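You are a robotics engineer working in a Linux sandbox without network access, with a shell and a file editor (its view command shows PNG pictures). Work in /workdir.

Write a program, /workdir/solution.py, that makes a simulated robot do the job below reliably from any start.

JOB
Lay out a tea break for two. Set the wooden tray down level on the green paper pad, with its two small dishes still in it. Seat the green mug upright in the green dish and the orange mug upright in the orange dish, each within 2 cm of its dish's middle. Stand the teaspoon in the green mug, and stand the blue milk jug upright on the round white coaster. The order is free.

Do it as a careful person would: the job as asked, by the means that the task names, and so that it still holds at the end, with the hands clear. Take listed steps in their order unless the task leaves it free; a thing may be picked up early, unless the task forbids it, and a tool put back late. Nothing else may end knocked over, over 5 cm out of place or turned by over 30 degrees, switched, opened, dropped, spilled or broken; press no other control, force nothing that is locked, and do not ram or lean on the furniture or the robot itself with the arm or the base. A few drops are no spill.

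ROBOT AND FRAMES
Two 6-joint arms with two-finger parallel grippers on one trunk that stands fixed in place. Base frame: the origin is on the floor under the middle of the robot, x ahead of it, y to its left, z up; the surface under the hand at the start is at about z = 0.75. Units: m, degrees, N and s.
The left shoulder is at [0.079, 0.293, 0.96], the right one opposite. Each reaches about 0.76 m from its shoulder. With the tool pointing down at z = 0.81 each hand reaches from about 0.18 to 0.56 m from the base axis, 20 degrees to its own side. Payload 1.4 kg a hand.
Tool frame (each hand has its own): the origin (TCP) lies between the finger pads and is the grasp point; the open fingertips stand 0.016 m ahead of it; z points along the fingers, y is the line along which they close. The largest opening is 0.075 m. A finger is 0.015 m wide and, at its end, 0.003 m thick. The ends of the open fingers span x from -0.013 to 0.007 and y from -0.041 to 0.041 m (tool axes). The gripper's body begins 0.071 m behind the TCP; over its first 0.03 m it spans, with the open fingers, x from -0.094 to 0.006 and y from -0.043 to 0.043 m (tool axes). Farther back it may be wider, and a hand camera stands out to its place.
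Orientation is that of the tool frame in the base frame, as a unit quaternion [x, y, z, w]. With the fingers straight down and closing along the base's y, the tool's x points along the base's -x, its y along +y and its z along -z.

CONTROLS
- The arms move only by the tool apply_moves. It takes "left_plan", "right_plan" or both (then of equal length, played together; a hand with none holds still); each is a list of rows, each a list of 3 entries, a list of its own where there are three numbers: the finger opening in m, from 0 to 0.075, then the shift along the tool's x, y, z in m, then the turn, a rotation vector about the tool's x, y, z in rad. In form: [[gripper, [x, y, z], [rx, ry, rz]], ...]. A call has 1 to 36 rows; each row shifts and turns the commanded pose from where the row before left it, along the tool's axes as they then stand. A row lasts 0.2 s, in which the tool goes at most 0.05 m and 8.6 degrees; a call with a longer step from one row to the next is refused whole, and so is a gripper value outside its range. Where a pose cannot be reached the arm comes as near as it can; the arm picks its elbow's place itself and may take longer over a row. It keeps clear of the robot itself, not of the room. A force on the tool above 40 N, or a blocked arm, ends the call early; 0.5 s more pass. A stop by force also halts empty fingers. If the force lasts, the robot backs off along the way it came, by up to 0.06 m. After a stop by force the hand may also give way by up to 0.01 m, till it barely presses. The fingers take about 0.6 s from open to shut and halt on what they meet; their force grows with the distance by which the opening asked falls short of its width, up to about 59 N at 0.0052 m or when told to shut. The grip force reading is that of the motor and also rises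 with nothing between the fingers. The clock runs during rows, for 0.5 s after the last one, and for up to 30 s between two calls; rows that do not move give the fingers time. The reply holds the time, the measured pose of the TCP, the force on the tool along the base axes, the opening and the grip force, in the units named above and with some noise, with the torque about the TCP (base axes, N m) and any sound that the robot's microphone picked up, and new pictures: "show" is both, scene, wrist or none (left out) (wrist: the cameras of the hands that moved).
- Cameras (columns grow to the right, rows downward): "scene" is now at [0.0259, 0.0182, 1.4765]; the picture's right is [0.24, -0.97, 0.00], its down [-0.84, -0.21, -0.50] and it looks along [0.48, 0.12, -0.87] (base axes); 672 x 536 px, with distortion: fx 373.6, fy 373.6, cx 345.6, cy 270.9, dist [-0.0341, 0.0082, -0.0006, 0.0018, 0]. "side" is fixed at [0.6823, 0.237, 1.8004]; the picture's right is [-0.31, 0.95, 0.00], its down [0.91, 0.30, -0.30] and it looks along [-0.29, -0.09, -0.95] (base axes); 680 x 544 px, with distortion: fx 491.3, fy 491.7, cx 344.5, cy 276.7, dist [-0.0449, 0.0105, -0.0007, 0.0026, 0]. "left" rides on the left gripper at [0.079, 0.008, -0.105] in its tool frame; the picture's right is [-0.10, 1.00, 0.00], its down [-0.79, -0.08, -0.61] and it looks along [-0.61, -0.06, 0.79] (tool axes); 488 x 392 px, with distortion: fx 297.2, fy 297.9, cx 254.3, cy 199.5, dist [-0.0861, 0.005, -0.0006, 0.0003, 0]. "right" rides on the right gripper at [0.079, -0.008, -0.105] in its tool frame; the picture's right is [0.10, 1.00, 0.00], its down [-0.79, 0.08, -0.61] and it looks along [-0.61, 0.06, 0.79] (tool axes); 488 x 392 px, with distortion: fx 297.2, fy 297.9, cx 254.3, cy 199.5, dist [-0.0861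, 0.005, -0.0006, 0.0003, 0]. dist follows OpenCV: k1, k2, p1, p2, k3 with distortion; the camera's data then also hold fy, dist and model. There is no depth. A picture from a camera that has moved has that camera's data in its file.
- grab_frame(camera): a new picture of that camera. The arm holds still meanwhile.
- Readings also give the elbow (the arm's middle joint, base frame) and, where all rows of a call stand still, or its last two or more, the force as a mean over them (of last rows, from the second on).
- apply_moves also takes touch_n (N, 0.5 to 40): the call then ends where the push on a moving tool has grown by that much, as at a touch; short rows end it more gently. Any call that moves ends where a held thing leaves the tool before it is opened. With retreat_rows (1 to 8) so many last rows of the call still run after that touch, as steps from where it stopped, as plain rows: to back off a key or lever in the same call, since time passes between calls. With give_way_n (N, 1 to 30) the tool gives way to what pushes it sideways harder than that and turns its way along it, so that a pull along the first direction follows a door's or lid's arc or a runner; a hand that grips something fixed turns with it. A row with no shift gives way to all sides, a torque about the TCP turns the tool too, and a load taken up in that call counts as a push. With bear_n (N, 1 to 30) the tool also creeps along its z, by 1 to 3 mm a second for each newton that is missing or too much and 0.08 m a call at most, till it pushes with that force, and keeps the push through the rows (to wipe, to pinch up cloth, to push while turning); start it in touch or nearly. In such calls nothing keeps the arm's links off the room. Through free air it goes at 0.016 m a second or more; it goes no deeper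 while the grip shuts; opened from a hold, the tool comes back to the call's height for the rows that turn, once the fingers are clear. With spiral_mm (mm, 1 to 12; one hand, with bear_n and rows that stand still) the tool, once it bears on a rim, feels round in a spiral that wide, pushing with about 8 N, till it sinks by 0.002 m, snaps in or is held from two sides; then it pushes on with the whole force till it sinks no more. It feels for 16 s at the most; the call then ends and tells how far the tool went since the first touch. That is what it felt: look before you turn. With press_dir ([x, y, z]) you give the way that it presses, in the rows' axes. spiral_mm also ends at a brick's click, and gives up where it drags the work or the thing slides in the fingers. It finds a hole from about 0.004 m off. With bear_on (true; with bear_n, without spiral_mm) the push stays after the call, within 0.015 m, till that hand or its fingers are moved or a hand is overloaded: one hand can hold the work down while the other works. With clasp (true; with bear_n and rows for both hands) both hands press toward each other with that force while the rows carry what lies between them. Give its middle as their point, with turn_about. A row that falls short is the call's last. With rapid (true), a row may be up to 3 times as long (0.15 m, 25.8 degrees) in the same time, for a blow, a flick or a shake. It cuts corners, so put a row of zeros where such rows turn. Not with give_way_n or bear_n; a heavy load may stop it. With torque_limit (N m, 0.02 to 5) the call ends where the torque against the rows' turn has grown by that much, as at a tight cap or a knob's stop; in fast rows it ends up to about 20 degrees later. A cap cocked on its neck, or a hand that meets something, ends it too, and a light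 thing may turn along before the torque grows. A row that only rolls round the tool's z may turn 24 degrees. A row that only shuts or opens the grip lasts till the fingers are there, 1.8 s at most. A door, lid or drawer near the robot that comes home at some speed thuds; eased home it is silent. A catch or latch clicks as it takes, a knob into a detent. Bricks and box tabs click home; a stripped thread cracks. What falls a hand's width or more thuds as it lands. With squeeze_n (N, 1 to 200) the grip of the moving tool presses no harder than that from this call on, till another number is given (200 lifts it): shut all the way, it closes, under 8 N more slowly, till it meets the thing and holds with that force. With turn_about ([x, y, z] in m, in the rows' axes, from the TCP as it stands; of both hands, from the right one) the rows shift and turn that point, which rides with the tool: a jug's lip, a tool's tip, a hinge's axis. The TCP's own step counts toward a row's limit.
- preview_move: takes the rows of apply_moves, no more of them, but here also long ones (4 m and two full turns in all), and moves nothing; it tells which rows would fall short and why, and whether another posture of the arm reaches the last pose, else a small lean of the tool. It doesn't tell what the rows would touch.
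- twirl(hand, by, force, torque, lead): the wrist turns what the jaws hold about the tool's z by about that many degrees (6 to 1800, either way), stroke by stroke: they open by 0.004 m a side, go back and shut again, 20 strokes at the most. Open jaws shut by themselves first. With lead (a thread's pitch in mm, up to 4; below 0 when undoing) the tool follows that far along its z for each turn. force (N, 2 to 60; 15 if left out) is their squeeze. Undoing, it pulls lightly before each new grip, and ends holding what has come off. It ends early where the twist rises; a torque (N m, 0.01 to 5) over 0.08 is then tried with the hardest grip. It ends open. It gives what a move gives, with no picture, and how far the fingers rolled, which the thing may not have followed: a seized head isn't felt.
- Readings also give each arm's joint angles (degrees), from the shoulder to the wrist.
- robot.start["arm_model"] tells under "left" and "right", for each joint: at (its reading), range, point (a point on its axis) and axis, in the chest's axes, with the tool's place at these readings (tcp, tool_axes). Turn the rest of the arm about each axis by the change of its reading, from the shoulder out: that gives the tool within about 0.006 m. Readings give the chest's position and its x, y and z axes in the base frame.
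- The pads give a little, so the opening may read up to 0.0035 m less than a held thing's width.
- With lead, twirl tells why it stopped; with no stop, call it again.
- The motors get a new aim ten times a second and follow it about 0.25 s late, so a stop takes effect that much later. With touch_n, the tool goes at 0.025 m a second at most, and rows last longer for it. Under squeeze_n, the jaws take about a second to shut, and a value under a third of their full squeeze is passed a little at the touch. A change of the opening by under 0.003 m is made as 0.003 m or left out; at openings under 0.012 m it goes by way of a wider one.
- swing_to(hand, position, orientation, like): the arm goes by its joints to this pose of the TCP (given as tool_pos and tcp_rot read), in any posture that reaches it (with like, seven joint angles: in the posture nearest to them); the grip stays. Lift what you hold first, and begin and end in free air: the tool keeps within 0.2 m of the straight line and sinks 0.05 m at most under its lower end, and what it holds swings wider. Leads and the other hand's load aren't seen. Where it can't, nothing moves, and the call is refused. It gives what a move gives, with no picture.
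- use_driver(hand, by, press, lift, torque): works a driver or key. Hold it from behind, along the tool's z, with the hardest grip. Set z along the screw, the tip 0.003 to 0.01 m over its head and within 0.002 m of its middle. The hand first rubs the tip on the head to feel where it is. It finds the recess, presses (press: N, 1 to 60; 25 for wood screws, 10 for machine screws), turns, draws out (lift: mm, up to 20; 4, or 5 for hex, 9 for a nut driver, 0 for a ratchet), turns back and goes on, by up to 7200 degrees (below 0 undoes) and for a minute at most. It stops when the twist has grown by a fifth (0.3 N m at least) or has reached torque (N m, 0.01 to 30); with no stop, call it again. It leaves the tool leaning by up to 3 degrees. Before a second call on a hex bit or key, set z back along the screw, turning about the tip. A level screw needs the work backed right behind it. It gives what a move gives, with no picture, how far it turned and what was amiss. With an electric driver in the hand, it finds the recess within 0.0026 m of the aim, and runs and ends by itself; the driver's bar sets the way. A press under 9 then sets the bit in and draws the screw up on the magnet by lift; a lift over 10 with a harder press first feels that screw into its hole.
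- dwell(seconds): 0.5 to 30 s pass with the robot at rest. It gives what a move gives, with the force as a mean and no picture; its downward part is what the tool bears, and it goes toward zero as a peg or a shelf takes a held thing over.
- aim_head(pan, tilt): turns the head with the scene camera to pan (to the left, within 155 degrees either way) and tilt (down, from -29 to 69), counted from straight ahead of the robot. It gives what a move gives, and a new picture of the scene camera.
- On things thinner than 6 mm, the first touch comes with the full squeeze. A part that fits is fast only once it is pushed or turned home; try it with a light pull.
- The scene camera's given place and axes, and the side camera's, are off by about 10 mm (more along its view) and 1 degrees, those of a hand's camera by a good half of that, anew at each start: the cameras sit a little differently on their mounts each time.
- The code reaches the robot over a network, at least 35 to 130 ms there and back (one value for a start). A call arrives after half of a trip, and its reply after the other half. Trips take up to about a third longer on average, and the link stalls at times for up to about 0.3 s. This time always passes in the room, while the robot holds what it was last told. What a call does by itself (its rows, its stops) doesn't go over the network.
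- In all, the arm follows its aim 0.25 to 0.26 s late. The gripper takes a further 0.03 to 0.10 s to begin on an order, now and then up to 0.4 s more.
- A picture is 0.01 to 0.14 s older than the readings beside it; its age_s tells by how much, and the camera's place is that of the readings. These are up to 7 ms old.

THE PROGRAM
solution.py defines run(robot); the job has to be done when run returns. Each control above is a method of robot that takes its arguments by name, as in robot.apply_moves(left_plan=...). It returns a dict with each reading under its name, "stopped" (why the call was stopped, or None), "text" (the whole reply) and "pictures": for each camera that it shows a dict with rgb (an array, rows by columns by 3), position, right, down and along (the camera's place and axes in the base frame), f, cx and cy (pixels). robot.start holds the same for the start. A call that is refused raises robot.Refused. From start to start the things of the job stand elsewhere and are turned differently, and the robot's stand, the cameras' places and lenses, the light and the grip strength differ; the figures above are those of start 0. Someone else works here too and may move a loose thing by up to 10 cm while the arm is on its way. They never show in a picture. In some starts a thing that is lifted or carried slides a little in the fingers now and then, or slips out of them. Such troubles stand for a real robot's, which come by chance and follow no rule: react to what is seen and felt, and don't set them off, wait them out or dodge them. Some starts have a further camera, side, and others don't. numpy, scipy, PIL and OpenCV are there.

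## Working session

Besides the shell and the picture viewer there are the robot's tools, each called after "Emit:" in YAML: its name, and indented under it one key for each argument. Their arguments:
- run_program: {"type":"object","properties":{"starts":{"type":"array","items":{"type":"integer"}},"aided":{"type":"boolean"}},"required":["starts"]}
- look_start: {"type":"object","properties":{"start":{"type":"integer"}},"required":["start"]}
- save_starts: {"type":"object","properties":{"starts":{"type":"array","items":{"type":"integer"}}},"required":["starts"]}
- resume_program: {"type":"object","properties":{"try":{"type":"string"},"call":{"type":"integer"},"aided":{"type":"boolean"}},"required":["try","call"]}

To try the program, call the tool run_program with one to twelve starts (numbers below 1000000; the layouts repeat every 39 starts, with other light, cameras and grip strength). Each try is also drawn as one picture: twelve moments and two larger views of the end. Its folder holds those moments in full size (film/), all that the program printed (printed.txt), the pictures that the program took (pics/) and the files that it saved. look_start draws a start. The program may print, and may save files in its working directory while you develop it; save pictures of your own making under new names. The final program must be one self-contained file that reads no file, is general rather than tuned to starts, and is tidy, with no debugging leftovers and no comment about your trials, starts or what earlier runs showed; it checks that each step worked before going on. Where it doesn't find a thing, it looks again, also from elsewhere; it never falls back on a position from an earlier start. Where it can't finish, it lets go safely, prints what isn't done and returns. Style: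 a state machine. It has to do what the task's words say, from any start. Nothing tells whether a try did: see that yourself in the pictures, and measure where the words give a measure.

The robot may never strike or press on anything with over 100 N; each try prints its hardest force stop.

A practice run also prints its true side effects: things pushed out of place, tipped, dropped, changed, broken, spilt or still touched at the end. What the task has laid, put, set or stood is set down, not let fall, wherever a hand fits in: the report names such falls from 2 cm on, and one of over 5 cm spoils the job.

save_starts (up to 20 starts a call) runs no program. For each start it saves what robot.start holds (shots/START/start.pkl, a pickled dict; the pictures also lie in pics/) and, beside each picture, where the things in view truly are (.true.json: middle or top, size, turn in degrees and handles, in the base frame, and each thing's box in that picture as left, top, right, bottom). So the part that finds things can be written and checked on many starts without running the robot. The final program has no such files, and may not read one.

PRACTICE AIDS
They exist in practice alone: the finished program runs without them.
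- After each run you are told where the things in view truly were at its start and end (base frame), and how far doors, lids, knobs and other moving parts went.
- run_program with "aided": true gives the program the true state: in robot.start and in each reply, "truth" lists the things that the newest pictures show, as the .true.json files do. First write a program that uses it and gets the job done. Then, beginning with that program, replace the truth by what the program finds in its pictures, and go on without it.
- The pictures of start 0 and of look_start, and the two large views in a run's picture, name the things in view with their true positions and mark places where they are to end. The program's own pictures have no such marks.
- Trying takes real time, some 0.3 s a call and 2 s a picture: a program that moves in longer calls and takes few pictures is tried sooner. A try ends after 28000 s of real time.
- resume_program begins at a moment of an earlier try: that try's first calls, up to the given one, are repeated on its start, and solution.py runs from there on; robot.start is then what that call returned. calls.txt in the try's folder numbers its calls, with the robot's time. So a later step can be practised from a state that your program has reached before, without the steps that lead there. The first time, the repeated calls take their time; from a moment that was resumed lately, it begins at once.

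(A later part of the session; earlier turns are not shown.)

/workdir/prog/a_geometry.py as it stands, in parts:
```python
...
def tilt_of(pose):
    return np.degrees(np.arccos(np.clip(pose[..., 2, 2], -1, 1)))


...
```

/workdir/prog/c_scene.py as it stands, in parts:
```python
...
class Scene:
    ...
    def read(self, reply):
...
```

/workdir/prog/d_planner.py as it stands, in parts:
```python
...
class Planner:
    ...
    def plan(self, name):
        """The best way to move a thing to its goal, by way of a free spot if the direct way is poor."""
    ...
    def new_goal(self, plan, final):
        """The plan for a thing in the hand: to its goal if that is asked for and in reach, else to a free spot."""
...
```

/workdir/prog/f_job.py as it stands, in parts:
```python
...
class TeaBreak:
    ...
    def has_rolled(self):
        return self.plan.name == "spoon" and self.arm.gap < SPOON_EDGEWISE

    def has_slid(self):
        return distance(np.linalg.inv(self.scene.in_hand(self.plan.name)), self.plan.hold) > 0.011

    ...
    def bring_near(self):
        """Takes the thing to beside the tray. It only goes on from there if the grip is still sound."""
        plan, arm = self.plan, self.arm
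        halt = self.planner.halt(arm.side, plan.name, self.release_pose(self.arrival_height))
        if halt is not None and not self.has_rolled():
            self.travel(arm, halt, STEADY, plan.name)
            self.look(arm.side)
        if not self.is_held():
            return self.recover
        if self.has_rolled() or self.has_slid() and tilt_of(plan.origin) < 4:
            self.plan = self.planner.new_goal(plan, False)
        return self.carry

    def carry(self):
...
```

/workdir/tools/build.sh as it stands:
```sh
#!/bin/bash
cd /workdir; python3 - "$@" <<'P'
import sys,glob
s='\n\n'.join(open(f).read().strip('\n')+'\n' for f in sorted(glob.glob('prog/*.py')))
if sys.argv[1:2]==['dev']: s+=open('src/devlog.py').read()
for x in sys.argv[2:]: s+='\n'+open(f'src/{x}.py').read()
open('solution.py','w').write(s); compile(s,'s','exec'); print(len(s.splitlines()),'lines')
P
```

```bash
cd /workdir && sed -n 1,400p prog/c_scene.py
```

```text
# ---------------------------------------------------------------- seeing

# Each paint as log red over green, log blue over green and log brightness, all relative to the table top.
PAINTS = {"table": (0, 0, 0), "paper": (-0.42, -0.03, -0.14), "green": (-0.62, -0.4, -0.8),
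          "orange": (0.54, -0.8, -0.8), "mint": (-0.48, -0.1, -0.28), "peach": (0.34, -0.15, -0.35),
          "blue": (-0.62, 0.87, -1.0), "white": (-0.09, 0.34, 0.19), "wood": (0.12, 0, -0.2),
          "mouth": (-0.05, 0.26, -0.3), "steel": (-0.02, 0.3, -0.4), "dark": (-0.08, 0.3, -1.5),
          "shade": (0.2, 0.05, -0.85), "clay": (0, 0.11, -0.45)}
MUG_ENDS = ("clay", "mouth")   # the paints of a mug's foot and of its inside
FOUND, IN_SIGHT = 0.6, 0.3   # the least match, and the least share in sight, at which a thing counts as seen
OUTLINED = 0.45              # the share of its outline that must lie on edges to bear that out
# The tray's walls and their shadows show several edges side by side, so its fit is started from several places.
TRAY_SIDESTEPS = shift([0, -0.017, 0.017, 0, 0], [0, 0, 0, -0.017, 0.017])


def contrast_axis(paint, behind):
    """Weights that turn the difference between two paints into 1, trusting hue more than brightness."""
    change = np.subtract(paint, behind)
    weighted = change * (1, 0.6, 0.15)
    return weighted / np.maximum((weighted * change).sum(-1, keepdims=True), 1e-3)


def backdrops(layers):
    """The colour behind a thing that stands on the bare table, or before each of the layers."""
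    return np.array([PAINTS["table"]] + [PAINTS[paint or "table"] for _, paint, _ in layers])


def log_colours(rgb):
    red, green, blue = np.moveaxis(np.log(rgb.astype(np.float32) + 6), 2, 0)
    return np.dstack([red - green - 0.09, blue - green + 0.35, green - 5.3])


def colour_cast(picture):
    """By how much the hue of the table top in a picture is off. Overexposed parts of it tell nothing."""
    rgb = picture["rgb"][::4, ::4]
    colour = log_colours(rgb)
    table = (abs(colour) < (0.16, 0.12, 0.5)).all(2)
    telling = table & (rgb.max(2) < 252)
    if telling.mean() < 0.05:
        return np.zeros(3)
    return np.median(colour[telling], 0) * (1, 1, 0) * telling.sum() / table.sum()


class View:
    """A picture, with maps of how well each pixel suits each paint."""

    def __init__(self, picture, cast=0):
        self.rgb = picture["rgb"].astype(np.float32)
        self.size = np.array(self.rgb.shape[1::-1])
        self.focal = np.array([picture["f"], picture.get("fy", picture["f"])])
        self.centre = np.array([picture["cx"], picture["cy"]])
        self.distortion = picture.get("dist", np.zeros(5))
        axes = Rotation.from_matrix(np.transpose([picture[key] for key in ("right", "down", "along")]))
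        self.given_pose = frame(picture["position"], axes.as_matrix())
        self.colour = log_colours(cv2.GaussianBlur(self.rgb, (0, 0), 0.7)) - np.float32(cast)
        u, v, light = np.moveaxis(self.colour, 2, 0)
        greenish, reddish = ramp(u, -0.15, -0.3) * ramp(v, 0.4, 0.25), ramp(u, 0.14, 0.24)
        grey = ramp(v, 0.08, 0.18) * ramp(abs(u + 0.04), 0.24, 0.16)
        woody = ramp(u, -0.08, 0) * ramp(u, 0.5, 0.38)
        self.maps = {"paper": greenish, "mint": greenish, "green": ramp(u + 0.15 * v, -0.1, -0.22) * ramp(v, 0.2, 0.1),
                     "peach": reddish * ramp(u - 0.8 * v + 0.3 * light, -0.05, 0.1), "orange": reddish,
                     "blue": ramp(v - u, 0.6, 0.9) * ramp(v, 0.35, 0.5), "white": grey * ramp(light, -0.7, -0.4),
                     "mouth": grey * ramp(light, -2.2, -1.7), "steel": ramp(v, -0.15, -0.05) * ramp(abs(u), 0.3, 0.2),
                     "wood": woody, "shade": woody, "dark": ramp(light, -0.4, -0.8),
                     "clay": ramp(abs(u), 0.14, 0.08) * ramp(abs(v - 0.11), 0.1, 0.06) * ramp(light, -1.1, -0.8),
                     "table": ramp(abs(u), 0.16, 0.12) * ramp(v, 0.11, 0.08) * ramp(light, -0.8, -0.6)}

    def pixels(self, points):
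        x, y = np.moveaxis(points[..., :2] / np.maximum(points[..., 2:], 1e-3), -1, 0)
        k1, k2, p1, p2 = self.distortion[:4]
        r2 = np.minimum(x * x + y * y, 2.0)
        k = 1 + k1 * r2 + k2 * r2 * r2
        return np.stack([x * k + 2 * p1 * x * y + p2 * (r2 + 2 * x * x),
                         y * k + 2 * p2 * x * y + p1 * (r2 + 2 * y * y)], -1) * self.focal + self.centre

    def inside(self, pixels, border=1):
        return ((pixels > border) & (pixels < self.size - 1 - border)).all(-1)

    def sample(self, image, pixels):
        return cv2.remap(image, pixels.astype(np.float32), None, cv2.INTER_LINEAR, borderMode=cv2.BORDER_REPLICATE)

    def match(self, probes, poses, hidden):
        """For poses in the camera's frame: how well the probes suit the picture, and the share of them in sight."""
        scores, shares = [], []
        for probe in probes:
            points = transform(poses, probe.points)
            pixels = self.pixels(points)
            weight = np.ones(points.shape[:2])
            if probe.facing is not None:
                facing = probe.facing @ np.swapaxes(poses[:, :3, :3], 1, 2)
                cosine = -(facing * points).sum(2) / np.linalg.norm(facing, axis=2) / np.linalg.norm(points, axis=2)
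                weight = ramp(cosine, 0.03, 0.2)
            seen = weight * self.inside(pixels) * (points[..., 2] > 0.03) * (self.sample(hidden, pixels) == 0)
            suits = self.sample(self.maps[probe.paint], pixels)
            for beside in (self.pixels(transform(poses, others)) for others in probe.beside):
                seen *= self.inside(beside) * (self.sample(hidden, beside) == 0)
                change = self.sample(self.colour, pixels) - self.sample(self.colour, beside)
                contrast = change @ contrast_axis(PAINTS[probe.paint], PAINTS[probe.against])
                suits = np.minimum(suits, ramp(contrast, 0.05, 0.35))
            scores.append(((seen * suits).sum(1) + FOUND) / (seen.sum(1) + 1))
            shares.append(seen.sum(1) / np.maximum(weight.sum(1), 1e-6))
        return (np.min(scores, 0) + np.mean(scores, 0)) / 2, np.mean(shares, 0)

    def ranking(self, probes, poses, hidden):
        """The indices of the poses, from the best match down. A match counts for less if little of it is in sight."""
        parts = [part for part in np.array_split(poses, 1 + len(poses) // 4000) if len(part)]
        results = [self.match(probes, part, hidden) for part in parts]
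        return np.argsort(np.concatenate([[]] + [(0.3 - score) * np.sqrt(share) for score, share in results]))

    def coverage(self, poses, *gains):
        """For poses of a can in the camera's frame: the sum of one map over each of its faces."""
        total = 0
        for (points, normals), gain in zip(can_faces(), gains):
            points, normals = transform(poses, points), normals @ np.swapaxes(poses[:, :3, :3], 1, 2)
            area, pixels = -(normals * points).sum(2) / np.linalg.norm(points, axis=2), self.pixels(points)
            total += (area.clip(0) * self.inside(pixels) * (points[..., 2] > 0.03) * self.sample(gain, pixels)).sum(1)
        return total

    @staticmethod
    def outlines(pieces):
        """The corners of each convex piece's outline, in the camera's frame."""
        for piece in pieces:
            piece = piece[piece[:, 2] > 0.02]
            flat = (piece[:, :2] / piece[:, 2:]).astype(np.float32)
            if len(piece) > 2 and (flat.min(0) < 1.5).all() and (flat.max(0) > -1.5).all():
                corners = cv2.convexHull(flat, returnPoints=False)[:, 0]
                yield piece[np.r_[corners, corners[0]]]

    def draw(self, layers):
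        """For layers (owner, paint, pieces) from back to front: the number of the one that each pixel shows."""
        index = np.zeros(self.rgb.shape[:2], np.uint8)
        for number, (_, _, pieces) in enumerate(layers, 1):
            for corners in self.outlines(pieces):
                eighths = np.round(np.clip(self.pixels(corners), -3000, 3000) * 8).astype(np.int32)
                cv2.fillPoly(index, [eighths], number, shift=3)
        return index

    def trace(self, layers, spacing=4):
        """Samples the outlines that stay in sight: their layer, the layer behind, the point and its normal."""
        samples = [np.zeros((0, 6))]
        for number, (_, paint, pieces) in enumerate(layers, 1):
            for corners in self.outlines(pieces if paint else ()):
                sides = np.diff(np.clip(self.pixels(corners), -3000, 3000), axis=0)
                lengths = np.hypot(*sides.T) + 1e-9
                ends = np.r_[0, np.cumsum(lengths)]
                way = np.arange(spacing / 2, ends[-1], spacing)
                k = np.searchsorted(ends, way) - 1
                share = ((way - ends[k]) / lengths[k])[:, None]
                share = share * corners[k, 2:] / (share * corners[k, 2:] + (1 - share) * corners[k + 1, 2:])
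                samples.append(np.c_[np.full(len(k), number), corners[k] + (corners[k + 1] - corners[k]) * share,
                                     sides[k, ::-1] * (1, -1) / lengths[k, None]])
        samples = np.vstack(samples)
        samples = samples[self.inside(self.pixels(samples[:, 1:4]), 5)]
        layer, points, normals = samples[:, 0].astype(int), samples[:, 1:4], samples[:, 4:]
        index, pixels = self.draw(layers), self.pixels(points)
        deep, within, behind, far = (index[tuple(np.round(pixels + off * normals).astype(int).T[::-1])]
                                     for off in (-3, -1, 2.5, 4.5))
        free = (within == layer) & (deep <= layer) & (behind < layer) & (far < layer)
        return layer[free], behind[free], points[free], normals[free]

    def edges(self, paint, behind, points, normals, reach):
        """Looks across one outline for a paint's edge: how many pixels out it lies, and how sure that is."""
        pixels = self.pixels(points)

        def across(image, offsets):
            return self.sample(image, pixels[:, None] + normals[:, None] * offsets[..., None])

        wide = np.arange(-reach - 4, reach + 5.0)[None]
        level = (across(self.colour, wide) * contrast_axis(PAINTS[paint], behind)[:, None]).sum(2)
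        step = cv2.filter2D(level, -1, np.array([[0.2, 0.4, 0.4, 0, -0.4, -0.4, -0.2]]))
        suits = across(self.maps[paint], wide)
        peak = (step[:, 4:-4] >= step[:, 3:-5]) & (step[:, 4:-4] >= step[:, 5:-3])
        sure = peak * ramp(step[:, 4:-4], 0.05, 0.55) * np.maximum(suits[:, 3:-5], suits[:, 2:-6])
        offsets, rows, expected, slack = wide[0, 4:-4], np.arange(len(pixels)), 0, reach
        if reach > 5:   # the whole outline votes on where it has shifted to
            shifts = np.transpose(grid(*[np.linspace(-reach, reach, 25)] * 2))
            shifts = shifts[np.hypot(*shifts.T) <= reach]
            slack = 2 + reach / 8
            widened = cv2.dilate(sure, np.ones((1, 1 + 2 * int(slack / 2)), np.uint8))
            votes = widened[rows, np.round(shifts @ normals.T).astype(int) + reach].sum(1)
            expected = normals @ shifts[np.argmax(votes * (1 - 0.3 * (shifts ** 2).sum(1) / reach ** 2)), :, None]
        nearness = np.exp(-0.7 * ((offsets - expected) / slack) ** 2) * np.ones_like(sure)
        best = np.argmax(sure * nearness, 1)
        fine = offsets[best, None] + np.arange(-3, 3.1, 0.5)
        strip = across(self.rgb, fine)
        slope = -(np.diff(strip, axis=1) * (strip[:, :3].mean(1) - strip[:, -3:].mean(1))[:, None]).sum(2)
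        slope = np.maximum(slope, 0) ** 2 + 1e-6
        sure = sure[rows, best] * (nearness[rows, best] > 0.1)
        return (slope * (fine[:, 1:] - 0.25)).sum(1) / slope.sum(1), sure * (sure > 0.2)


def changed_share(before, after):
    """How much of the disc in a square patch shows colours that were nowhere near there before."""
    after = after - np.median(after - before, (0, 1))
    near = np.ones((3, 3), np.uint8)
    excess = np.maximum(after - cv2.dilate(before, near), cv2.erode(before, near) - after)
    disc = cv2.getStructuringElement(cv2.MORPH_ELLIPSE, before.shape[:2]) > 0
    return (excess.max(2) > 0.06)[disc].mean()


def spread(shifts, turns):
    """Standard deviations of a step, from millimetres and degrees."""
    return np.r_[np.broadcast_to(shifts, 3) / 1000, np.radians(np.broadcast_to(turns, 3))]


CAMERA_ERROR, MOUNT_ERROR = spread((8, 8, 14), 0.9), spread((3, 3, 6), 0.5)
JOINT_ERROR, FLEX = np.radians((0.8, 0.6, 0.6, 2.0, 2.0, 3.0)), spread(1.5, 0.7)
STANDING, IN_HAND = spread((12, 12, 0.5), (0.3, 0.3, 12)), spread((4, 1, 7), (2, 3, 2))
SET_DOWN, LEANING, LYING = spread((4, 4, 1.5), (1.5, 1.5, 4)), spread(10, 12), spread((10, 3, 10), (2, 10, 8))
DRIFT, SLIDE = spread((1, 1, 0.1), (0.05, 0.05, 1)), spread((1.5, 0.3, 2), (0.7, 1, 0.7))


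class Scene:
    """Where things, hands and cameras truly are: a tree of poses, each with a Kalman filtered correction.

    A hand's pose is its reading, corrected for constant errors of the joints and for a flex that
    changes with the posture. Every picture is fitted with all of these at once.
    """

    def __init__(self, start):
        nodes = [*SHAPES, *SIDES, *(side + " joints" for side in SIDES),
                 *(name + " camera" for name in (*SIDES, "scene", "side"))]
        self.slot = {node: slice(6 * i, 6 * i + 6) for i, node in enumerate(nodes)}
        self.mean, self.covariance = np.zeros(6 * len(nodes)), np.eye(6 * len(nodes))
        self.parent, self.base, self.lever, self.joints, self.gap = {}, {}, {}, {}, {}
        self.missing = set(SHAPES)
        self.refuted = {name: [] for name in SHAPES}   # where a hand has looked for it in vain
        self.unsteady = set()                          # vessels that may lean or lie
        self.set_down = set()                          # things that still stand as a hand left them
        self.bare_table = np.zeros((0, 2), np.float32)
        self.empty_mouths = []                         # views of the green mug without the spoon
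        self.spoon_has_fallen = self.turned_over = False
        self.casts = {camera: [colour_cast(picture)] for camera, picture in start["pictures"].items()}
        for side in SIDES:
            self.reset(side + " joints", None, np.eye(4), JOINT_ERROR)
            self.reset(side, side + " joints", np.eye(4), FLEX)
        self.read(start)
        for side in SIDES:
            mount = np.linalg.inv(self.reading(side)) @ View(start["pictures"][side]).given_pose
            self.reset(side + " camera", side, mount, MOUNT_ERROR)
        for camera in ("scene", "side"):
            self.reset(camera + " camera", None, np.eye(4), CAMERA_ERROR)

    def reset(self, node, parent, pose, deviation):
        slot = self.slot[node]
        self.parent[node], self.base[node], self.mean[slot] = parent, pose, 0
        self.covariance[slot], self.covariance[:, slot] = 0, 0
        self.loosen(node, deviation)

    def loosen(self, node, deviation):
        """Adds to the doubt about a pose. For a held thing the deviations go along and about the axes of the tool."""
        steps = np.diag(deviation)
        if node in SHAPES and self.parent[node] in SIDES:
            axes, fingers = np.split(np.linalg.inv(self.base[node])[:3], [3], axis=1)
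            steps = np.block([[axes, np.cross(fingers, axes, axis=0)], [0 * axes, axes]]) @ steps
        self.covariance[self.slot[node], self.slot[node]] += steps @ steps.T

    def read(self, reply):
        for side in SIDES:
            reading = frame(reply[side + "_tool_pos"], Rotation.from_quat(reply[side + "_tcp_rot"]).as_matrix())
            joints = joints_for(side, reading)
            kept = np.exp(-np.linalg.norm(joints - self.joints.get(side, joints)) / 80)
            slot = self.slot[side]
            self.mean[slot] *= kept
            self.covariance[slot] *= kept
            self.covariance[:, slot] *= kept
            self.loosen(side, FLEX * np.sqrt(1 - kept ** 2))
            self.base[side + " joints"], self.lever[side + " joints"] = reading, jacobian(side, joints)
            self.joints[side], self.gap[side] = joints, reply[side + "_finger_gap"]

    def reading(self, side):
        return self.base[side + " joints"]

    def joint_readings(self, side, tools):
        """What the joints read when a hand truly has these poses, or is as near to them as it can come."""
        errors = np.degrees(self.mean[self.slot[side + " joints"]])
        return within_limits(joints_for(side, tools @ np.linalg.inv(self.local(side))) - errors)

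    def local(self, node):
        correction = self.mean[self.slot[node]]
        if node in self.lever:
            side = node.split()[0]
            return tool_pose(side, self.joints[side] + np.degrees(correction))
        return self.base[node] @ nudge(correction)

    def pose(self, node):
        return self.pose(self.parent[node]) @ self.local(node) if self.parent[node] else self.local(node)

    def seen_from(self, camera, poses):
        return np.linalg.inv(self.pose(camera + " camera")) @ poses

    def as_seen(self, camera, name, poses):
        """Poses of a thing's shape in a camera's frame. The spoon's own pose does not say which side of it is up."""
        return self.seen_from(camera, poses @ TURNED_OVER if name == "spoon" and self.turned_over else poses)

    def lineage(self, node):
        return [node] + self.lineage(self.parent[node]) if node else []

    def known(self):
        return [name for name in SHAPES if name in self.base]

    def held(self, name):
        return any(node in SIDES for node in self.lineage(name))

    def in_hand(self, name):
        return self.local(name)

    def attach(self, name, side, pose):
        self.reset(name, side, pose, IN_HAND)
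        self.refuted[name] = []
        for names in (self.missing, self.unsteady, self.set_down):
            names.discard(name)

    def detach(self, name, height):
        self.put(name, levelled(self.pose(name), height), SET_DOWN)
        self.set_down.add(name)

    def spoon_in_mug(self):
        return self.parent.get("spoon") == "green mug"

    def centre_in_hand(self, name):
        return transform(self.in_hand(name), SKINS[name][:, :3]).mean(0)

    def lose(self, name):
        """Notes that a thing has left the hand and has come to rest somewhere below."""
        pose = self.pose(name)
        if name == "spoon" and np.hypot(*(pose - self.pose("green mug"))[:2, 3]) < MUG_RADIUS:
            self.reset(name, "green mug", shift(z=MUG_FLOOR) @ SPOON_UPRIGHT, SET_DOWN)
        else:
            self.put(name, levelled(pose, self.floor_under(name, *pose[:2, 3])))
        self.missing |= set(with_contents(name))
        self.unsteady |= {name} & set(VESSELS)
        self.spoon_has_fallen |= name == "spoon"

    def put(self, name, pose, deviation=STANDING):
        carrier = "tray" if name in DISHES.values() and "tray" in self.base else None
        self.reset(name, carrier, np.linalg.inv(self.pose(carrier)) @ pose if carrier else pose, deviation)

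    def move(self, name, pose):
        """Puts a thing where it has been found, and leaves its contents where they are."""
        contents = {dish: self.pose(dish) for dish in with_contents(name)[1:] if dish in self.base}
        for thing, place in {name: pose, **contents}.items():
            toppled = LYING if on_its_side(place) else LEANING if self.may_lean(place) else STANDING
            self.put(thing, place, toppled if thing in self.unsteady else STANDING)
        self.set_down.discard(name)

    def may_lean(self, pose):
        return "tray" in self.base and distance(pose, self.pose("tray")) < 0.19

    def mugs_in_tray(self):
        standing = [mug for mug in DISHES if mug in self.base and not self.held(mug)]
        return [mug for mug in standing if "tray" in self.base and distance(self.pose(mug), self.pose("tray")) < 0.08]

    def mug_in(self, dish):
        """The mug that stands in a dish, or None."""
        for mug in self.known():
            if DISHES.get(mug) == dish and dish in self.base and not self.held(mug):
                return mug if distance(self.pose(mug), self.pose(dish)) < 0.03 else None

    def shove_tray(self, motion):
        """Moves the tray with all that stands in it. Returns the things that were put anew."""
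        shoved = ["tray", *self.mugs_in_tray()]
        for name in shoved:
            self.put(name, motion @ self.pose(name))
        return shoved

    def floor_under(self, name, x, y):
        """The height at which a thing would stand at these places."""
        floor = np.full(np.shape(x), TABLE + TRAY_FLOOR * (name in DISHES.values()))
        for support, half, rise in (("pad", PAD_HALF, PAD_HEIGHT), ("coaster", 0.035, COASTER_HEIGHT),
                                    ("tray", TRAY_HALF, TRAY_FLOOR), ("green dish", 0.025, DISH_SEAT),
                                    ("orange dish", 0.025, DISH_SEAT)):
            if support in self.base and SHAPES[support].level < SHAPES[name].level:
                pose = self.pose(support)
                over = (abs((np.stack([x, y], -1) - pose[:2, 3]) @ pose[:2, :2]) < half).all(-1)
                floor = np.where(over, np.maximum(floor, pose[2, 3] + rise), floor)
        return floor

    def layers(self, camera, names):
        """What the camera should see, back to front. Layers without a paint only hide others."""
        eye = self.pose(camera + " camera")

        def order(name):
            above_all = self.held(name) and name != "spoon"
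            return above_all, SHAPES[name].level, -np.hypot(*(self.pose(name) - eye)[:2, 3])

        def end_in_view(mug, height):
            return ((np.linalg.inv(self.pose(mug)) @ eye)[2, 3] - height) * np.sign(height - MUG_HEIGHT / 2) > 0.01

        def layer(owner, paint, pose, pieces):
            if paint == "wood" and self.parent[owner] == camera:   # a lifted tray's shadow looks much like its outside
                paint = None
            seen = self.as_seen(camera, owner, pose)
            return owner, paint, [transform(seen, piece) for piece in pieces]

        layers = [layer(name, paint, self.pose(name), pieces)
                  for name in sorted(names, key=order) for paint, pieces in SHAPES[name].parts
                  if paint not in MUG_ENDS or end_in_view(name, pieces[0][0, 2])]
        layers.append(layer("plate", None, np.eye(4), [oblong(*PLATE_HALF, PLATE_TOP)]))
        for side, gap in self.gap.items():
```

```bash
cd /workdir && sed -n 400,790p prog/c_scene.py
```

```text
        for side, gap in self.gap.items():
            if side == camera:
                empty = gap > 0.02 and side not in [self.parent[name] for name in self.known()]
                layers.append(layer(side, "dark" if empty else None, self.pose(side), finger_pieces(gap)))
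                layers.append(layer(side, None, self.pose(side), palm_pieces(gap)))
            else:
                layers.append(layer(side, None, np.eye(4), arm_pieces(side, self.joints[side], gap)))
        return layers

    def sensitivity(self, view, camera, owner, points, normals):
        """How far outline points move along their normals, in pixels, with each entry of the state."""
        across = normals * view.focal / points[:, 2:]
        push = np.c_[across, -(across * points[:, :2]).sum(1) / points[:, 2]]
        rows = np.zeros((len(points), len(self.mean)))
        for sign, leaf in ((1, owner), (-1, camera + " camera")):
            for node in self.lineage(leaf):
                pose = self.seen_from(camera, self.pose(node))
                local = np.c_[push @ pose[:3, :3], np.cross(points - pose[:3, 3], push) @ pose[:3, :3]]
                rows[:, self.slot[node]] += sign * local @ self.lever.get(node, np.eye(6))
        return rows

    def stem_end(self, view, camera, names):
        """The end of the spoon's stem as one more edge, if it shows clearly; little else fixes it lengthwise."""
        y, x = np.meshgrid(np.linspace(-0.008, 0.008, 33), SPOON_END - np.arange(-60, 45) * 0.0005)
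        pose = self.as_seen(camera, "spoon", self.pose("spoon"))
        points = transform(pose, np.dstack([x, y, np.interp(x, STEM_X, STEM_Z)]))
        pixels = view.pixels(points)
        if not view.inside(pixels).all() or view.sample(self.hidden_from(view, camera, "spoon", names), pixels).any():
            return []
        strip = view.sample(view.colour, pixels)
        beside = np.linspace(strip[:, :2].mean(1), strip[:, -2:].mean(1), 33, axis=1)
        steel = ramp(np.sort(np.linalg.norm((strip - beside) * (1, 1, 0.2), axis=2))[:, -5], 0.06, 0.16)
        end = np.argmax(np.cumsum(steel - 0.5))
        if not 10 < end < len(steel) - 10 or steel[:end].mean() < 0.7 or steel[end + 6:end + 30].max() > 0.5:
            return []
        expected, outward = pixels[60, 16], pixels[61, 16] - pixels[59, 16]
        outward /= np.hypot(*outward)
        rows = self.sensitivity(view, camera, "spoon", points[60, 16, None], outward[None])
        return [(rows, [(pixels[end, 16] - expected) @ outward], [3], [60])]

    def fit(self, view, camera, names):
        """Moves the estimate until the outlines lie on the picture's edges. Returns the new covariance."""
        prior, information = self.mean.copy(), np.linalg.inv(self.covariance)
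        total = information
        for narrowing in (1, 0.6, 0.3, 0.15, 0, 0):
            layers = self.layers(camera, names)
            layer, behind, points, normals = view.trace(layers)
            found = []
            for number in np.unique(layer):
                (owner, paint, _), own = layers[number - 1], layer == number
                rows = self.sensitivity(view, camera, owner, points[own], normals[own])
                doubt = np.sqrt(((rows @ self.covariance) * rows).sum(1).max())
                reach = max(3, int(narrowing * min(4 + 2.5 * doubt, 50)))
                offsets, sure = view.edges(paint, backdrops(layers)[behind[own]], points[own], normals[own], reach)
                found.append((rows, offsets, sure / max(2, own.sum() / 15), np.full(own.sum(), reach)))
            if "spoon" in names and camera in SIDES and narrowing < 0.5:
                found += self.stem_end(view, camera, names)
            if not found:
                break
            rows, offsets, weights, reaches = map(np.concatenate, zip(*found))
            step = np.zeros(len(prior))
            for tolerance in (1, 0.5, 0.3, 0.2):
                trust = weights / (1 + ((offsets - rows @ step) / np.maximum(tolerance * reaches, 1.2)) ** 2) ** 2
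                total = information + rows.T @ (rows * trust[:, None])
                step = np.linalg.solve(total, rows.T @ (trust * offsets) - information @ (self.mean - prior))
            self.mean = self.mean + step
        return np.linalg.inv(total)

    def note_table(self, view, camera):
        """Adds the large stretches of bare table top that a picture shows, as points a centimetre apart."""
        x, y = np.meshgrid(np.arange(-0.2, 1.3, 0.01), np.arange(-1, 1, 0.01))
        spots = transform(self.seen_from(camera, shift(z=TABLE)), np.dstack([x, y, 0 * x]))
        pixels = view.pixels(spots)
        bare = view.inside(pixels) & (spots[..., 2] > 0.1) & (view.sample(view.maps["table"], pixels) > 0.5)
        bare = cv2.morphologyEx(bare.astype(np.uint8), cv2.MORPH_OPEN, np.ones((3, 3), np.uint8))
        stretch = cv2.connectedComponents(bare)[1]
        large = (bare > 0) & (np.bincount(stretch.ravel())[stretch] > 300)
        self.bare_table = np.unique(np.vstack([self.bare_table, np.c_[x[large], y[large]]]).astype(np.float32), axis=0)

    def table_margin(self, poses):
        """How far poses lie within the outline of all the table top that has been seen."""
        if len(self.bare_table) < 3:
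            return np.full(len(poses), np.inf)
        outline = cv2.convexHull(self.bare_table)[:, 0]
        sides = np.roll(outline, -1, 0) - outline
        inward = sides[:, ::-1] * (-1, 1) / np.hypot(*sides.T)[:, None]
        return (poses[:, :2, 3] @ inward.T - (outline * inward).sum(1)).min(1)

    def is_bare(self, poses, radius):
        """Whether the table top has been seen bare all round poses."""
        seen = cKDTree(self.bare_table).query_ball_point(poses[:, :2, 3], radius, return_length=True)
        return seen > 0.93 * np.pi * (radius / 0.01) ** 2

    def hidden_from(self, view, camera, name, others):
        """The pixels in which the robot or other things may cover a thing."""
        covering = [other for other in others if other != name and {name, other} != set(DISHES.values())
                    and SHAPES[other].level >= SHAPES[name].level]
        layers = self.layers(camera, covering)
        if name == "spoon" and self.spoon_in_mug():   # its stem, sticking out, is not to be taken for a spoon beyond
            layers.append((name, None, [transform(self.seen_from(camera, self.pose("green mug")), ABOVE_MOUTH)]))
        return view.draw(layers).clip(0, 1)

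    def likely_spots(self, camera, name, others):
        """Upright poses, on the table within the arms' reach, at which a thing is to be sought."""
        x, y = grid(np.arange(0.05, 0.96, 0.005), np.arange(-0.75, 0.75, 0.005))
        poses = shift(x, y, self.floor_under(name, x, y))
        eye = self.pose(camera + " camera")
        likely = (np.hypot(x - 0.06, abs(y) - 0.3) < 0.88) & (self.table_margin(poses) > -0.02)
        likely &= distance(poses, eye) < 2.8 * (eye[2, 3] - TABLE)
        if name == "spoon":   # one that lies far from the tea things belongs to other work
            likely &= "pad" in self.base and distance(poses, self.pose("pad")) < 0.68
        for other in others:
            if {name, other} <= set(with_contents("tray")):
                likely &= distance(poses, self.pose(other)) < (0.08 if "tray" in (name, other) else 0.15)
        if camera not in SIDES and name not in self.unsteady:
            likely &= sum(distance(poses, place) < 0.04 for place in self.refuted[name]) < 2
        return poses[likely]

    def candidates(self, view, camera, name, others):
        """A few poses at which the colours suit a standing thing best."""
        if name == "tray" and camera in SIDES and not set(DISHES.values()) & set(others):
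            return
        shape = SHAPES[name]
        hidden, poses = self.hidden_from(view, camera, name, others), self.likely_spots(camera, name, others)
        if name != "tray" and len(shape.yaws) > 1:   # the first probe is round, and narrows the places down
            poses = poses[view.ranking(shape.probes[:1], self.as_seen(camera, name, poses), hidden)[:300]]
        poses = (poses[:, None] @ turn("z", np.array(shape.yaws))).reshape(-1, 4, 4)
        poses = poses[view.ranking(shape.probes, self.as_seen(camera, name, poses), hidden)]
        picks = []
        if name == "pad" and "tray" in others:   # it is more likely to end at the tray than to go on under it
            rims = transform(np.linalg.inv(poses) @ self.pose("tray"), oblong(*TRAY_HALF - 0.005, 0))
            picks.extend(poses[(abs(rims[..., :2]) > PAD_HALF).any(2).all(1)][:1])
        for _ in range(3):
            if len(poses):
                picks.append(poses[0])
                poses = poses[distance(poses, poses[0]) > 0.05]
        for pose in picks:
            score, share = view.match(shape.probes, self.as_seen(camera, name, pose[None]), hidden)
            if score[0] > FOUND and share[0] > shape.findable:
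                yield pose

    def toppled_candidates(self, view, camera, name, others):
        """For each of several ways to lean or lie, the pose in which a vessel covers the most of its paint."""
        wall = self.paint_gain(view, camera, name, others)
        ends = [(view.maps[paint] - 0.3) * (wall != 0) if name in DISHES else wall for paint in MUG_ENDS]
        spots = self.likely_spots(camera, name, others)[::3]
        if not len(spots):
            return
        best_spot = spots[view.coverage(self.seen_from(camera, spots), wall).argmax()]
        near = spots[distance(spots, best_spot) < 0.07]
        leaning = [(20, 0), (40, 0), (65, 0)] if self.may_lean(best_spot) else []
        for tilt, roll in leaning + [(tilt, roll * way) for tilt, roll in SHAPES[name].lying for way in (1, -1)]:
            attitude = turn("y", tilt) @ turn("z", roll) @ shift(z=-MUG_HEIGHT / 2)
            resting = shift(z=-transform(attitude, SHAPES[name].parts[0][1][0])[:, 2].min()) @ attitude
            poses = (near[:, None] @ turn("z", np.arange(0, 360, 12)) @ resting).reshape(-1, 4, 4)
            scores = view.coverage(self.seen_from(camera, poses), wall, *ends, wall * (roll != 0))
            if scores.max() > 5:
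                yield poses[scores.argmax()]
                if roll:   # its ends are easily mistaken for each other
                    opposite = poses[:, :3, 2] @ poses[scores.argmax(), :3, 2] < -0.8
                    yield poses[opposite][scores[opposite].argmax()]

    def misgiving(self, name, pose):
        """What speaks against a pose of a vessel that may have toppled, since others can have much the same outline."""
        last = self.pose(name)
        foot_has_moved = distance(pose @ END_FOR_END, last) < distance(pose, last)
        has_stood_up = on_its_side(last) and not on_its_side(pose)
        refuted = sum(distance(pose, other) < 0.05 and pose[:3, 2] @ other[:3, 2] > 0.8 for other in self.refuted[name])
        return 0.1 * foot_has_moved + 0.1 * has_stood_up + 0.2 * refuted

    def search(self, view, camera, name, others):
        """The candidate that its outline bears out best, or None. Tray and dishes bear out each other."""
        poses = list(self.candidates(view, camera, name, others))
        if name in DISHES.values():
            return poses[0] if poses else None
        if name == "tray" and poses:
            poses = poses[0] @ TRAY_SIDESTEPS
        if name in self.unsteady:
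            poses += self.toppled_candidates(view, camera, name, others)
        best, best_share = None, -1 if name == "tray" else OUTLINED - 0.05
        for pose in poses:
            trial = deepcopy(self)
            trial.move(name, pose)
            trial.fit(view, camera, [*others, name])
            if name in VESSELS:
                handle = turn("z", trial.handle_turn(view, camera, name, others))
                pose = pose @ handle
                trial.move(name, trial.pose(name) @ handle)
                trial.fit(view, camera, [*others, name])
            share = trial.outline_share(view, camera, name, others)
            if name in self.unsteady & set(self.base):
                share -= self.misgiving(name, pose)
            if share > best_share:
                best, best_share = pose, share + 0.05
        return best

    def tray_motion(self, view, camera, name, pose, others):
        """If a thing in the tray has been found at a new pose, and the tray has gone along with it: their motion."""
        if "tray" not in self.base or name not in self.base or name not in (*DISHES.values(), *self.mugs_in_tray()):
            return None
        if distance(pose, self.pose(name)) < 0.02:
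            return None
        best, best_share = None, max(self.outline_share(view, camera, "tray", others), OUTLINED) + 0.1
        for angle in (0, -20, 20):
            motion = shift(*pose[:2, 3]) @ turn("z", angle) @ shift(*-self.pose(name)[:2, 3])
            trial = deepcopy(self)
            names = {name, *others, *trial.shove_tray(motion)}
            trial.fit(view, camera, names)
            share = trial.outline_share(view, camera, "tray", names)
            if share > best_share and distance(trial.pose("tray"), self.pose("tray")) > 0.01:
                best, best_share = motion, share
        return best

    def paint_gain(self, view, camera, name, others):
        """For each pixel: above zero if a vessel's paint stands out there, below if not, zero where it is hidden."""
        paint = SHAPES[name].parts[0][0]
        below = self.layers(camera, [other for other in others if other not in VESSELS])
        behind = backdrops(below)[view.draw(below)]
        level = ((view.colour - behind) * contrast_axis(PAINTS[paint], behind)).sum(2)
        near_paint = cv2.dilate(view.maps[paint], np.ones((5, 5), np.uint8))
        return (ramp(level, 0.1, 0.5) * near_paint - 0.3) * (self.hidden_from(view, camera, name, others) == 0)

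    def handle_turn(self, view, camera, name, others):
        """By how much a vessel must be turned for its handle to lie where the picture shows one."""
        if on_its_side(self.pose(name)):
            return 0
        (paint, pieces), gain = SHAPES[name].parts[0], self.paint_gain(view, camera, name, others)
        pose, angles = self.seen_from(camera, self.pose(name)), np.arange(0, 360, 10)
        masks = (view.draw([(name, paint, [transform(turned, piece) for piece in pieces])])
                 for turned in pose @ turn("z", angles))
        areas = np.array([gain[mask > 0].sum() for mask in masks]) * (pose[2, 3] / view.focal[0]) ** 2
        settled = np.degrees(np.sqrt(self.covariance[self.slot[name], self.slot[name]][5, 5])) < 8
        return angles[np.argmax(areas + (2e-4 if settled else 3e-5) * (angles == 0))]

    def check_spoon_side(self, view, camera, names):
        """Takes the spoon to lie on its other side if its outline is then borne out clearly better."""
        shares = []
        for turned_over in (self.turned_over, not self.turned_over):
            trial = deepcopy(self)
            trial.turned_over = turned_over
            trial.loosen("spoon", STANDING / 2)
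            trial.fit(view, camera, names)
            shares.append(trial.outline_share(view, camera, "spoon", names))
        if shares[1] > max(shares[0] + 0.08, OUTLINED):
            self.turned_over = not self.turned_over
            self.loosen("spoon", STANDING / 2)

    def better_tray_pose(self, view, camera, names):
        """A pose a little to one side that the tray's outline bears out clearly better, or None."""
        pose, options = self.pose("tray"), [(self.outline_share(view, camera, "tray", names) + 0.1, None)]
        for beside in pose @ TRAY_SIDESTEPS[1:]:
            trial = deepcopy(self)
            trial.move("tray", beside)
            trial.fit(view, camera, names)
            share, fitted = trial.outline_share(view, camera, "tray", names), trial.pose("tray")
            options.append((share, fitted) if distance(fitted, pose) > 0.008 else (share + 0.1, None))
        share, best = max(options, key=lambda option: option[0])
        return best if share > OUTLINED else None

    def outline_share(self, view, camera, name, others):
        """How much of a thing's outline, as far as it is in sight, lies on an edge of its paint."""
        layers = self.layers(camera, {name, *others})
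        layer, behind, points, normals = view.trace(layers)
        hits = []
        for number in np.unique(layer):
            (owner, paint, _), own = layers[number - 1], layer == number
            if owner == name:
                offsets, sure = view.edges(paint, backdrops(layers)[behind[own]], points[own], normals[own], 5)
                hits.extend((sure > 0.3) & (abs(offsets) < 1.3 + 0.001 * view.focal[0] / points[own, 2]))
        return sum(hits) / (len(hits) + 5)

    def judge(self, view, camera, name, others):
        """True if the picture shows the thing in its place, False if it is not there, None if there is no telling."""
        mug = self.mug_in(name)
        if mug:
            return True if mug in others and self.judge(view, camera, mug, others) else None
        least_outline = OUTLINED
        if name == "tray" and camera not in SIDES and not self.held(name):
            least_outline += 0.1   # shifted along its walls, it would still keep much of its outline
        elif any(self.judge(view, camera, dish, others) for dish in with_contents(name)[1:] if dish in others):
            return True
        score, share = view.match(SHAPES[name].probes, self.as_seen(camera, name, self.pose(name)[None]),
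                                  self.hidden_from(view, camera, name, others))
        if share[0] < IN_SIGHT:
            return None
        if score[0] > FOUND:
            if camera not in SIDES or name not in VESSELS:
                return True
            least_outline = 0.33 if name in self.unsteady else 0.1   # near by, its paint alone suits many poses
        return bool(self.outline_share(view, camera, name, others) > least_outline)

    def sees_spoon_in_mug(self, view):
        """Compares the green mug's mouth with how it looked while empty, when the head was turned the same way."""
        x, y = np.meshgrid(*[np.linspace(-0.03, 0.03, 41)] * 2)
        pose = self.seen_from("scene", shift(*self.pose("green mug")[:3, 3]))
        mouth = view.sample(view.colour, view.pixels(transform(pose, np.dstack([x, y, np.full_like(x, MUG_HEIGHT)]))))
        if not self.spoon_in_mug():
            self.empty_mouths.append((view.given_pose, mouth))
        alike = [empty for eye, empty in self.empty_mouths if np.allclose(eye, view.given_pose, atol=0.03)]
        return bool(alike) and changed_share(alike[-1], mouth) > 0.04

    def observe(self, picture, camera, wanted=()):
        """Updates the estimate from a picture, and searches it for wanted things that are not where they were.

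        Returns the names of the things that it shows.
        """
        self.casts[camera].append(colour_cast(picture))
        view = View(picture, np.median(self.casts[camera], 0))
        if camera not in SIDES:
            self.base[camera + " camera"] = view.given_pose
            self.note_table(view, camera)
        for name in self.known():
            self.loosen(name, SLIDE if self.parent[name] in SIDES else DRIFT)
        wanted = [name for name in SHAPES if name in wanted and not (name in self.base and self.held(name))]
        # Pictures show too little of the spoon to follow it while it is in a hand or in the mug.
        names = [name for name in self.known()
                 if name not in self.missing and not (name == "spoon" and self.parent[name])]
        if camera in SIDES and self.spoon_has_fallen and "spoon" in set(names) & set(wanted):
            self.check_spoon_side(view, camera, names)
        prior = self.mean.copy()

        def refit():
            self.mean = prior.copy()
            return self.fit(view, camera, names)

        def move(name, pose):
            self.move(name, pose)
            for thing in with_contents(name):
                prior[self.slot[thing]] = 0

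        def seek(name):
            pose = self.search(view, camera, name, names)
            if pose is None:
                if self.mug_in(name) in names:   # too little of the dish shows for it to be found anew
                    names.append(name)
                return
            motion = self.tray_motion(view, camera, name, pose, names)
            if motion is None:
                move(name, pose)
            else:
                for thing in self.shove_tray(motion):
                    prior[self.slot[thing]] = 0
                    names.extend({thing} - set(names))
            names.extend({name} - set(names))

        covariance = refit()
        for name in names:
            if self.parent[name] == camera and self.judge(view, camera, name, names) is False:
                self.loosen(name, 2 * IN_HAND)   # it may have slid far between the fingers
                covariance = refit()
        gone = [name for name in names if self.judge(view, camera, name, names) is False]
        if gone:
            names = [name for name in names if name not in gone]
            if camera in SIDES:
                for name in set(gone) & set(wanted):
                    self.refuted[name].append(self.pose(name))
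            covariance = refit()
        in_mug = set()
        if camera == "scene" and "spoon" in wanted and "green mug" in names and self.sees_spoon_in_mug(view):
            in_mug.add("spoon")
        sought = [name for name in wanted if name not in names and name not in in_mug]
        for name in sought:
            if name not in names:
                seek(name)
        if set(sought) & set(names):
            covariance = refit()
        if "tray" in set(names) - self.set_down and not self.held("tray"):
            pose = self.better_tray_pose(view, camera, names)
            if pose is not None:
                move("tray", pose)
                covariance = refit()
        for name in set(wanted) & set(names) & set(VESSELS) - self.set_down:
            angle = self.handle_turn(view, camera, name, names)
            if angle:
                move(name, self.pose(name) @ turn("z", angle))
                covariance = refit()
        self.covariance = covariance
        shown = in_mug | {name for name in names if self.judge(view, camera, name, names)}
        self.missing = (self.missing | set(sought)) - shown
        if camera in SIDES:
            self.refuted.update({name: [] for name in shown - self.unsteady})
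        return shown
```

```bash
cd /workdir && rm -rf /tmp/prog_044 && cp -r prog /tmp/prog_044 && python3 - <<'P'
import sys
p='prog/f_job.py'; s=open(p).read()
a="""        if self.has_rolled() or self.has_slid() and tilt_of(plan.origin) < 4:
            self.plan = self.planner.new_goal(plan, False)
"""
b="""        if self.has_rolled() or self.has_slid() and tilt_of(plan.origin) < 4:
            self.planner.failed.append(plan)
            self.plan = self.planner.new_goal(plan, False)
"""
assert s.count(a)==1
open(p,'w').write(s.replace(a,b))
P
tools/build.sh dev; df -h /workdir | tail -1
```

```text
2192 lines
/dev/vda        252G  6.2G   75G   8% /
```

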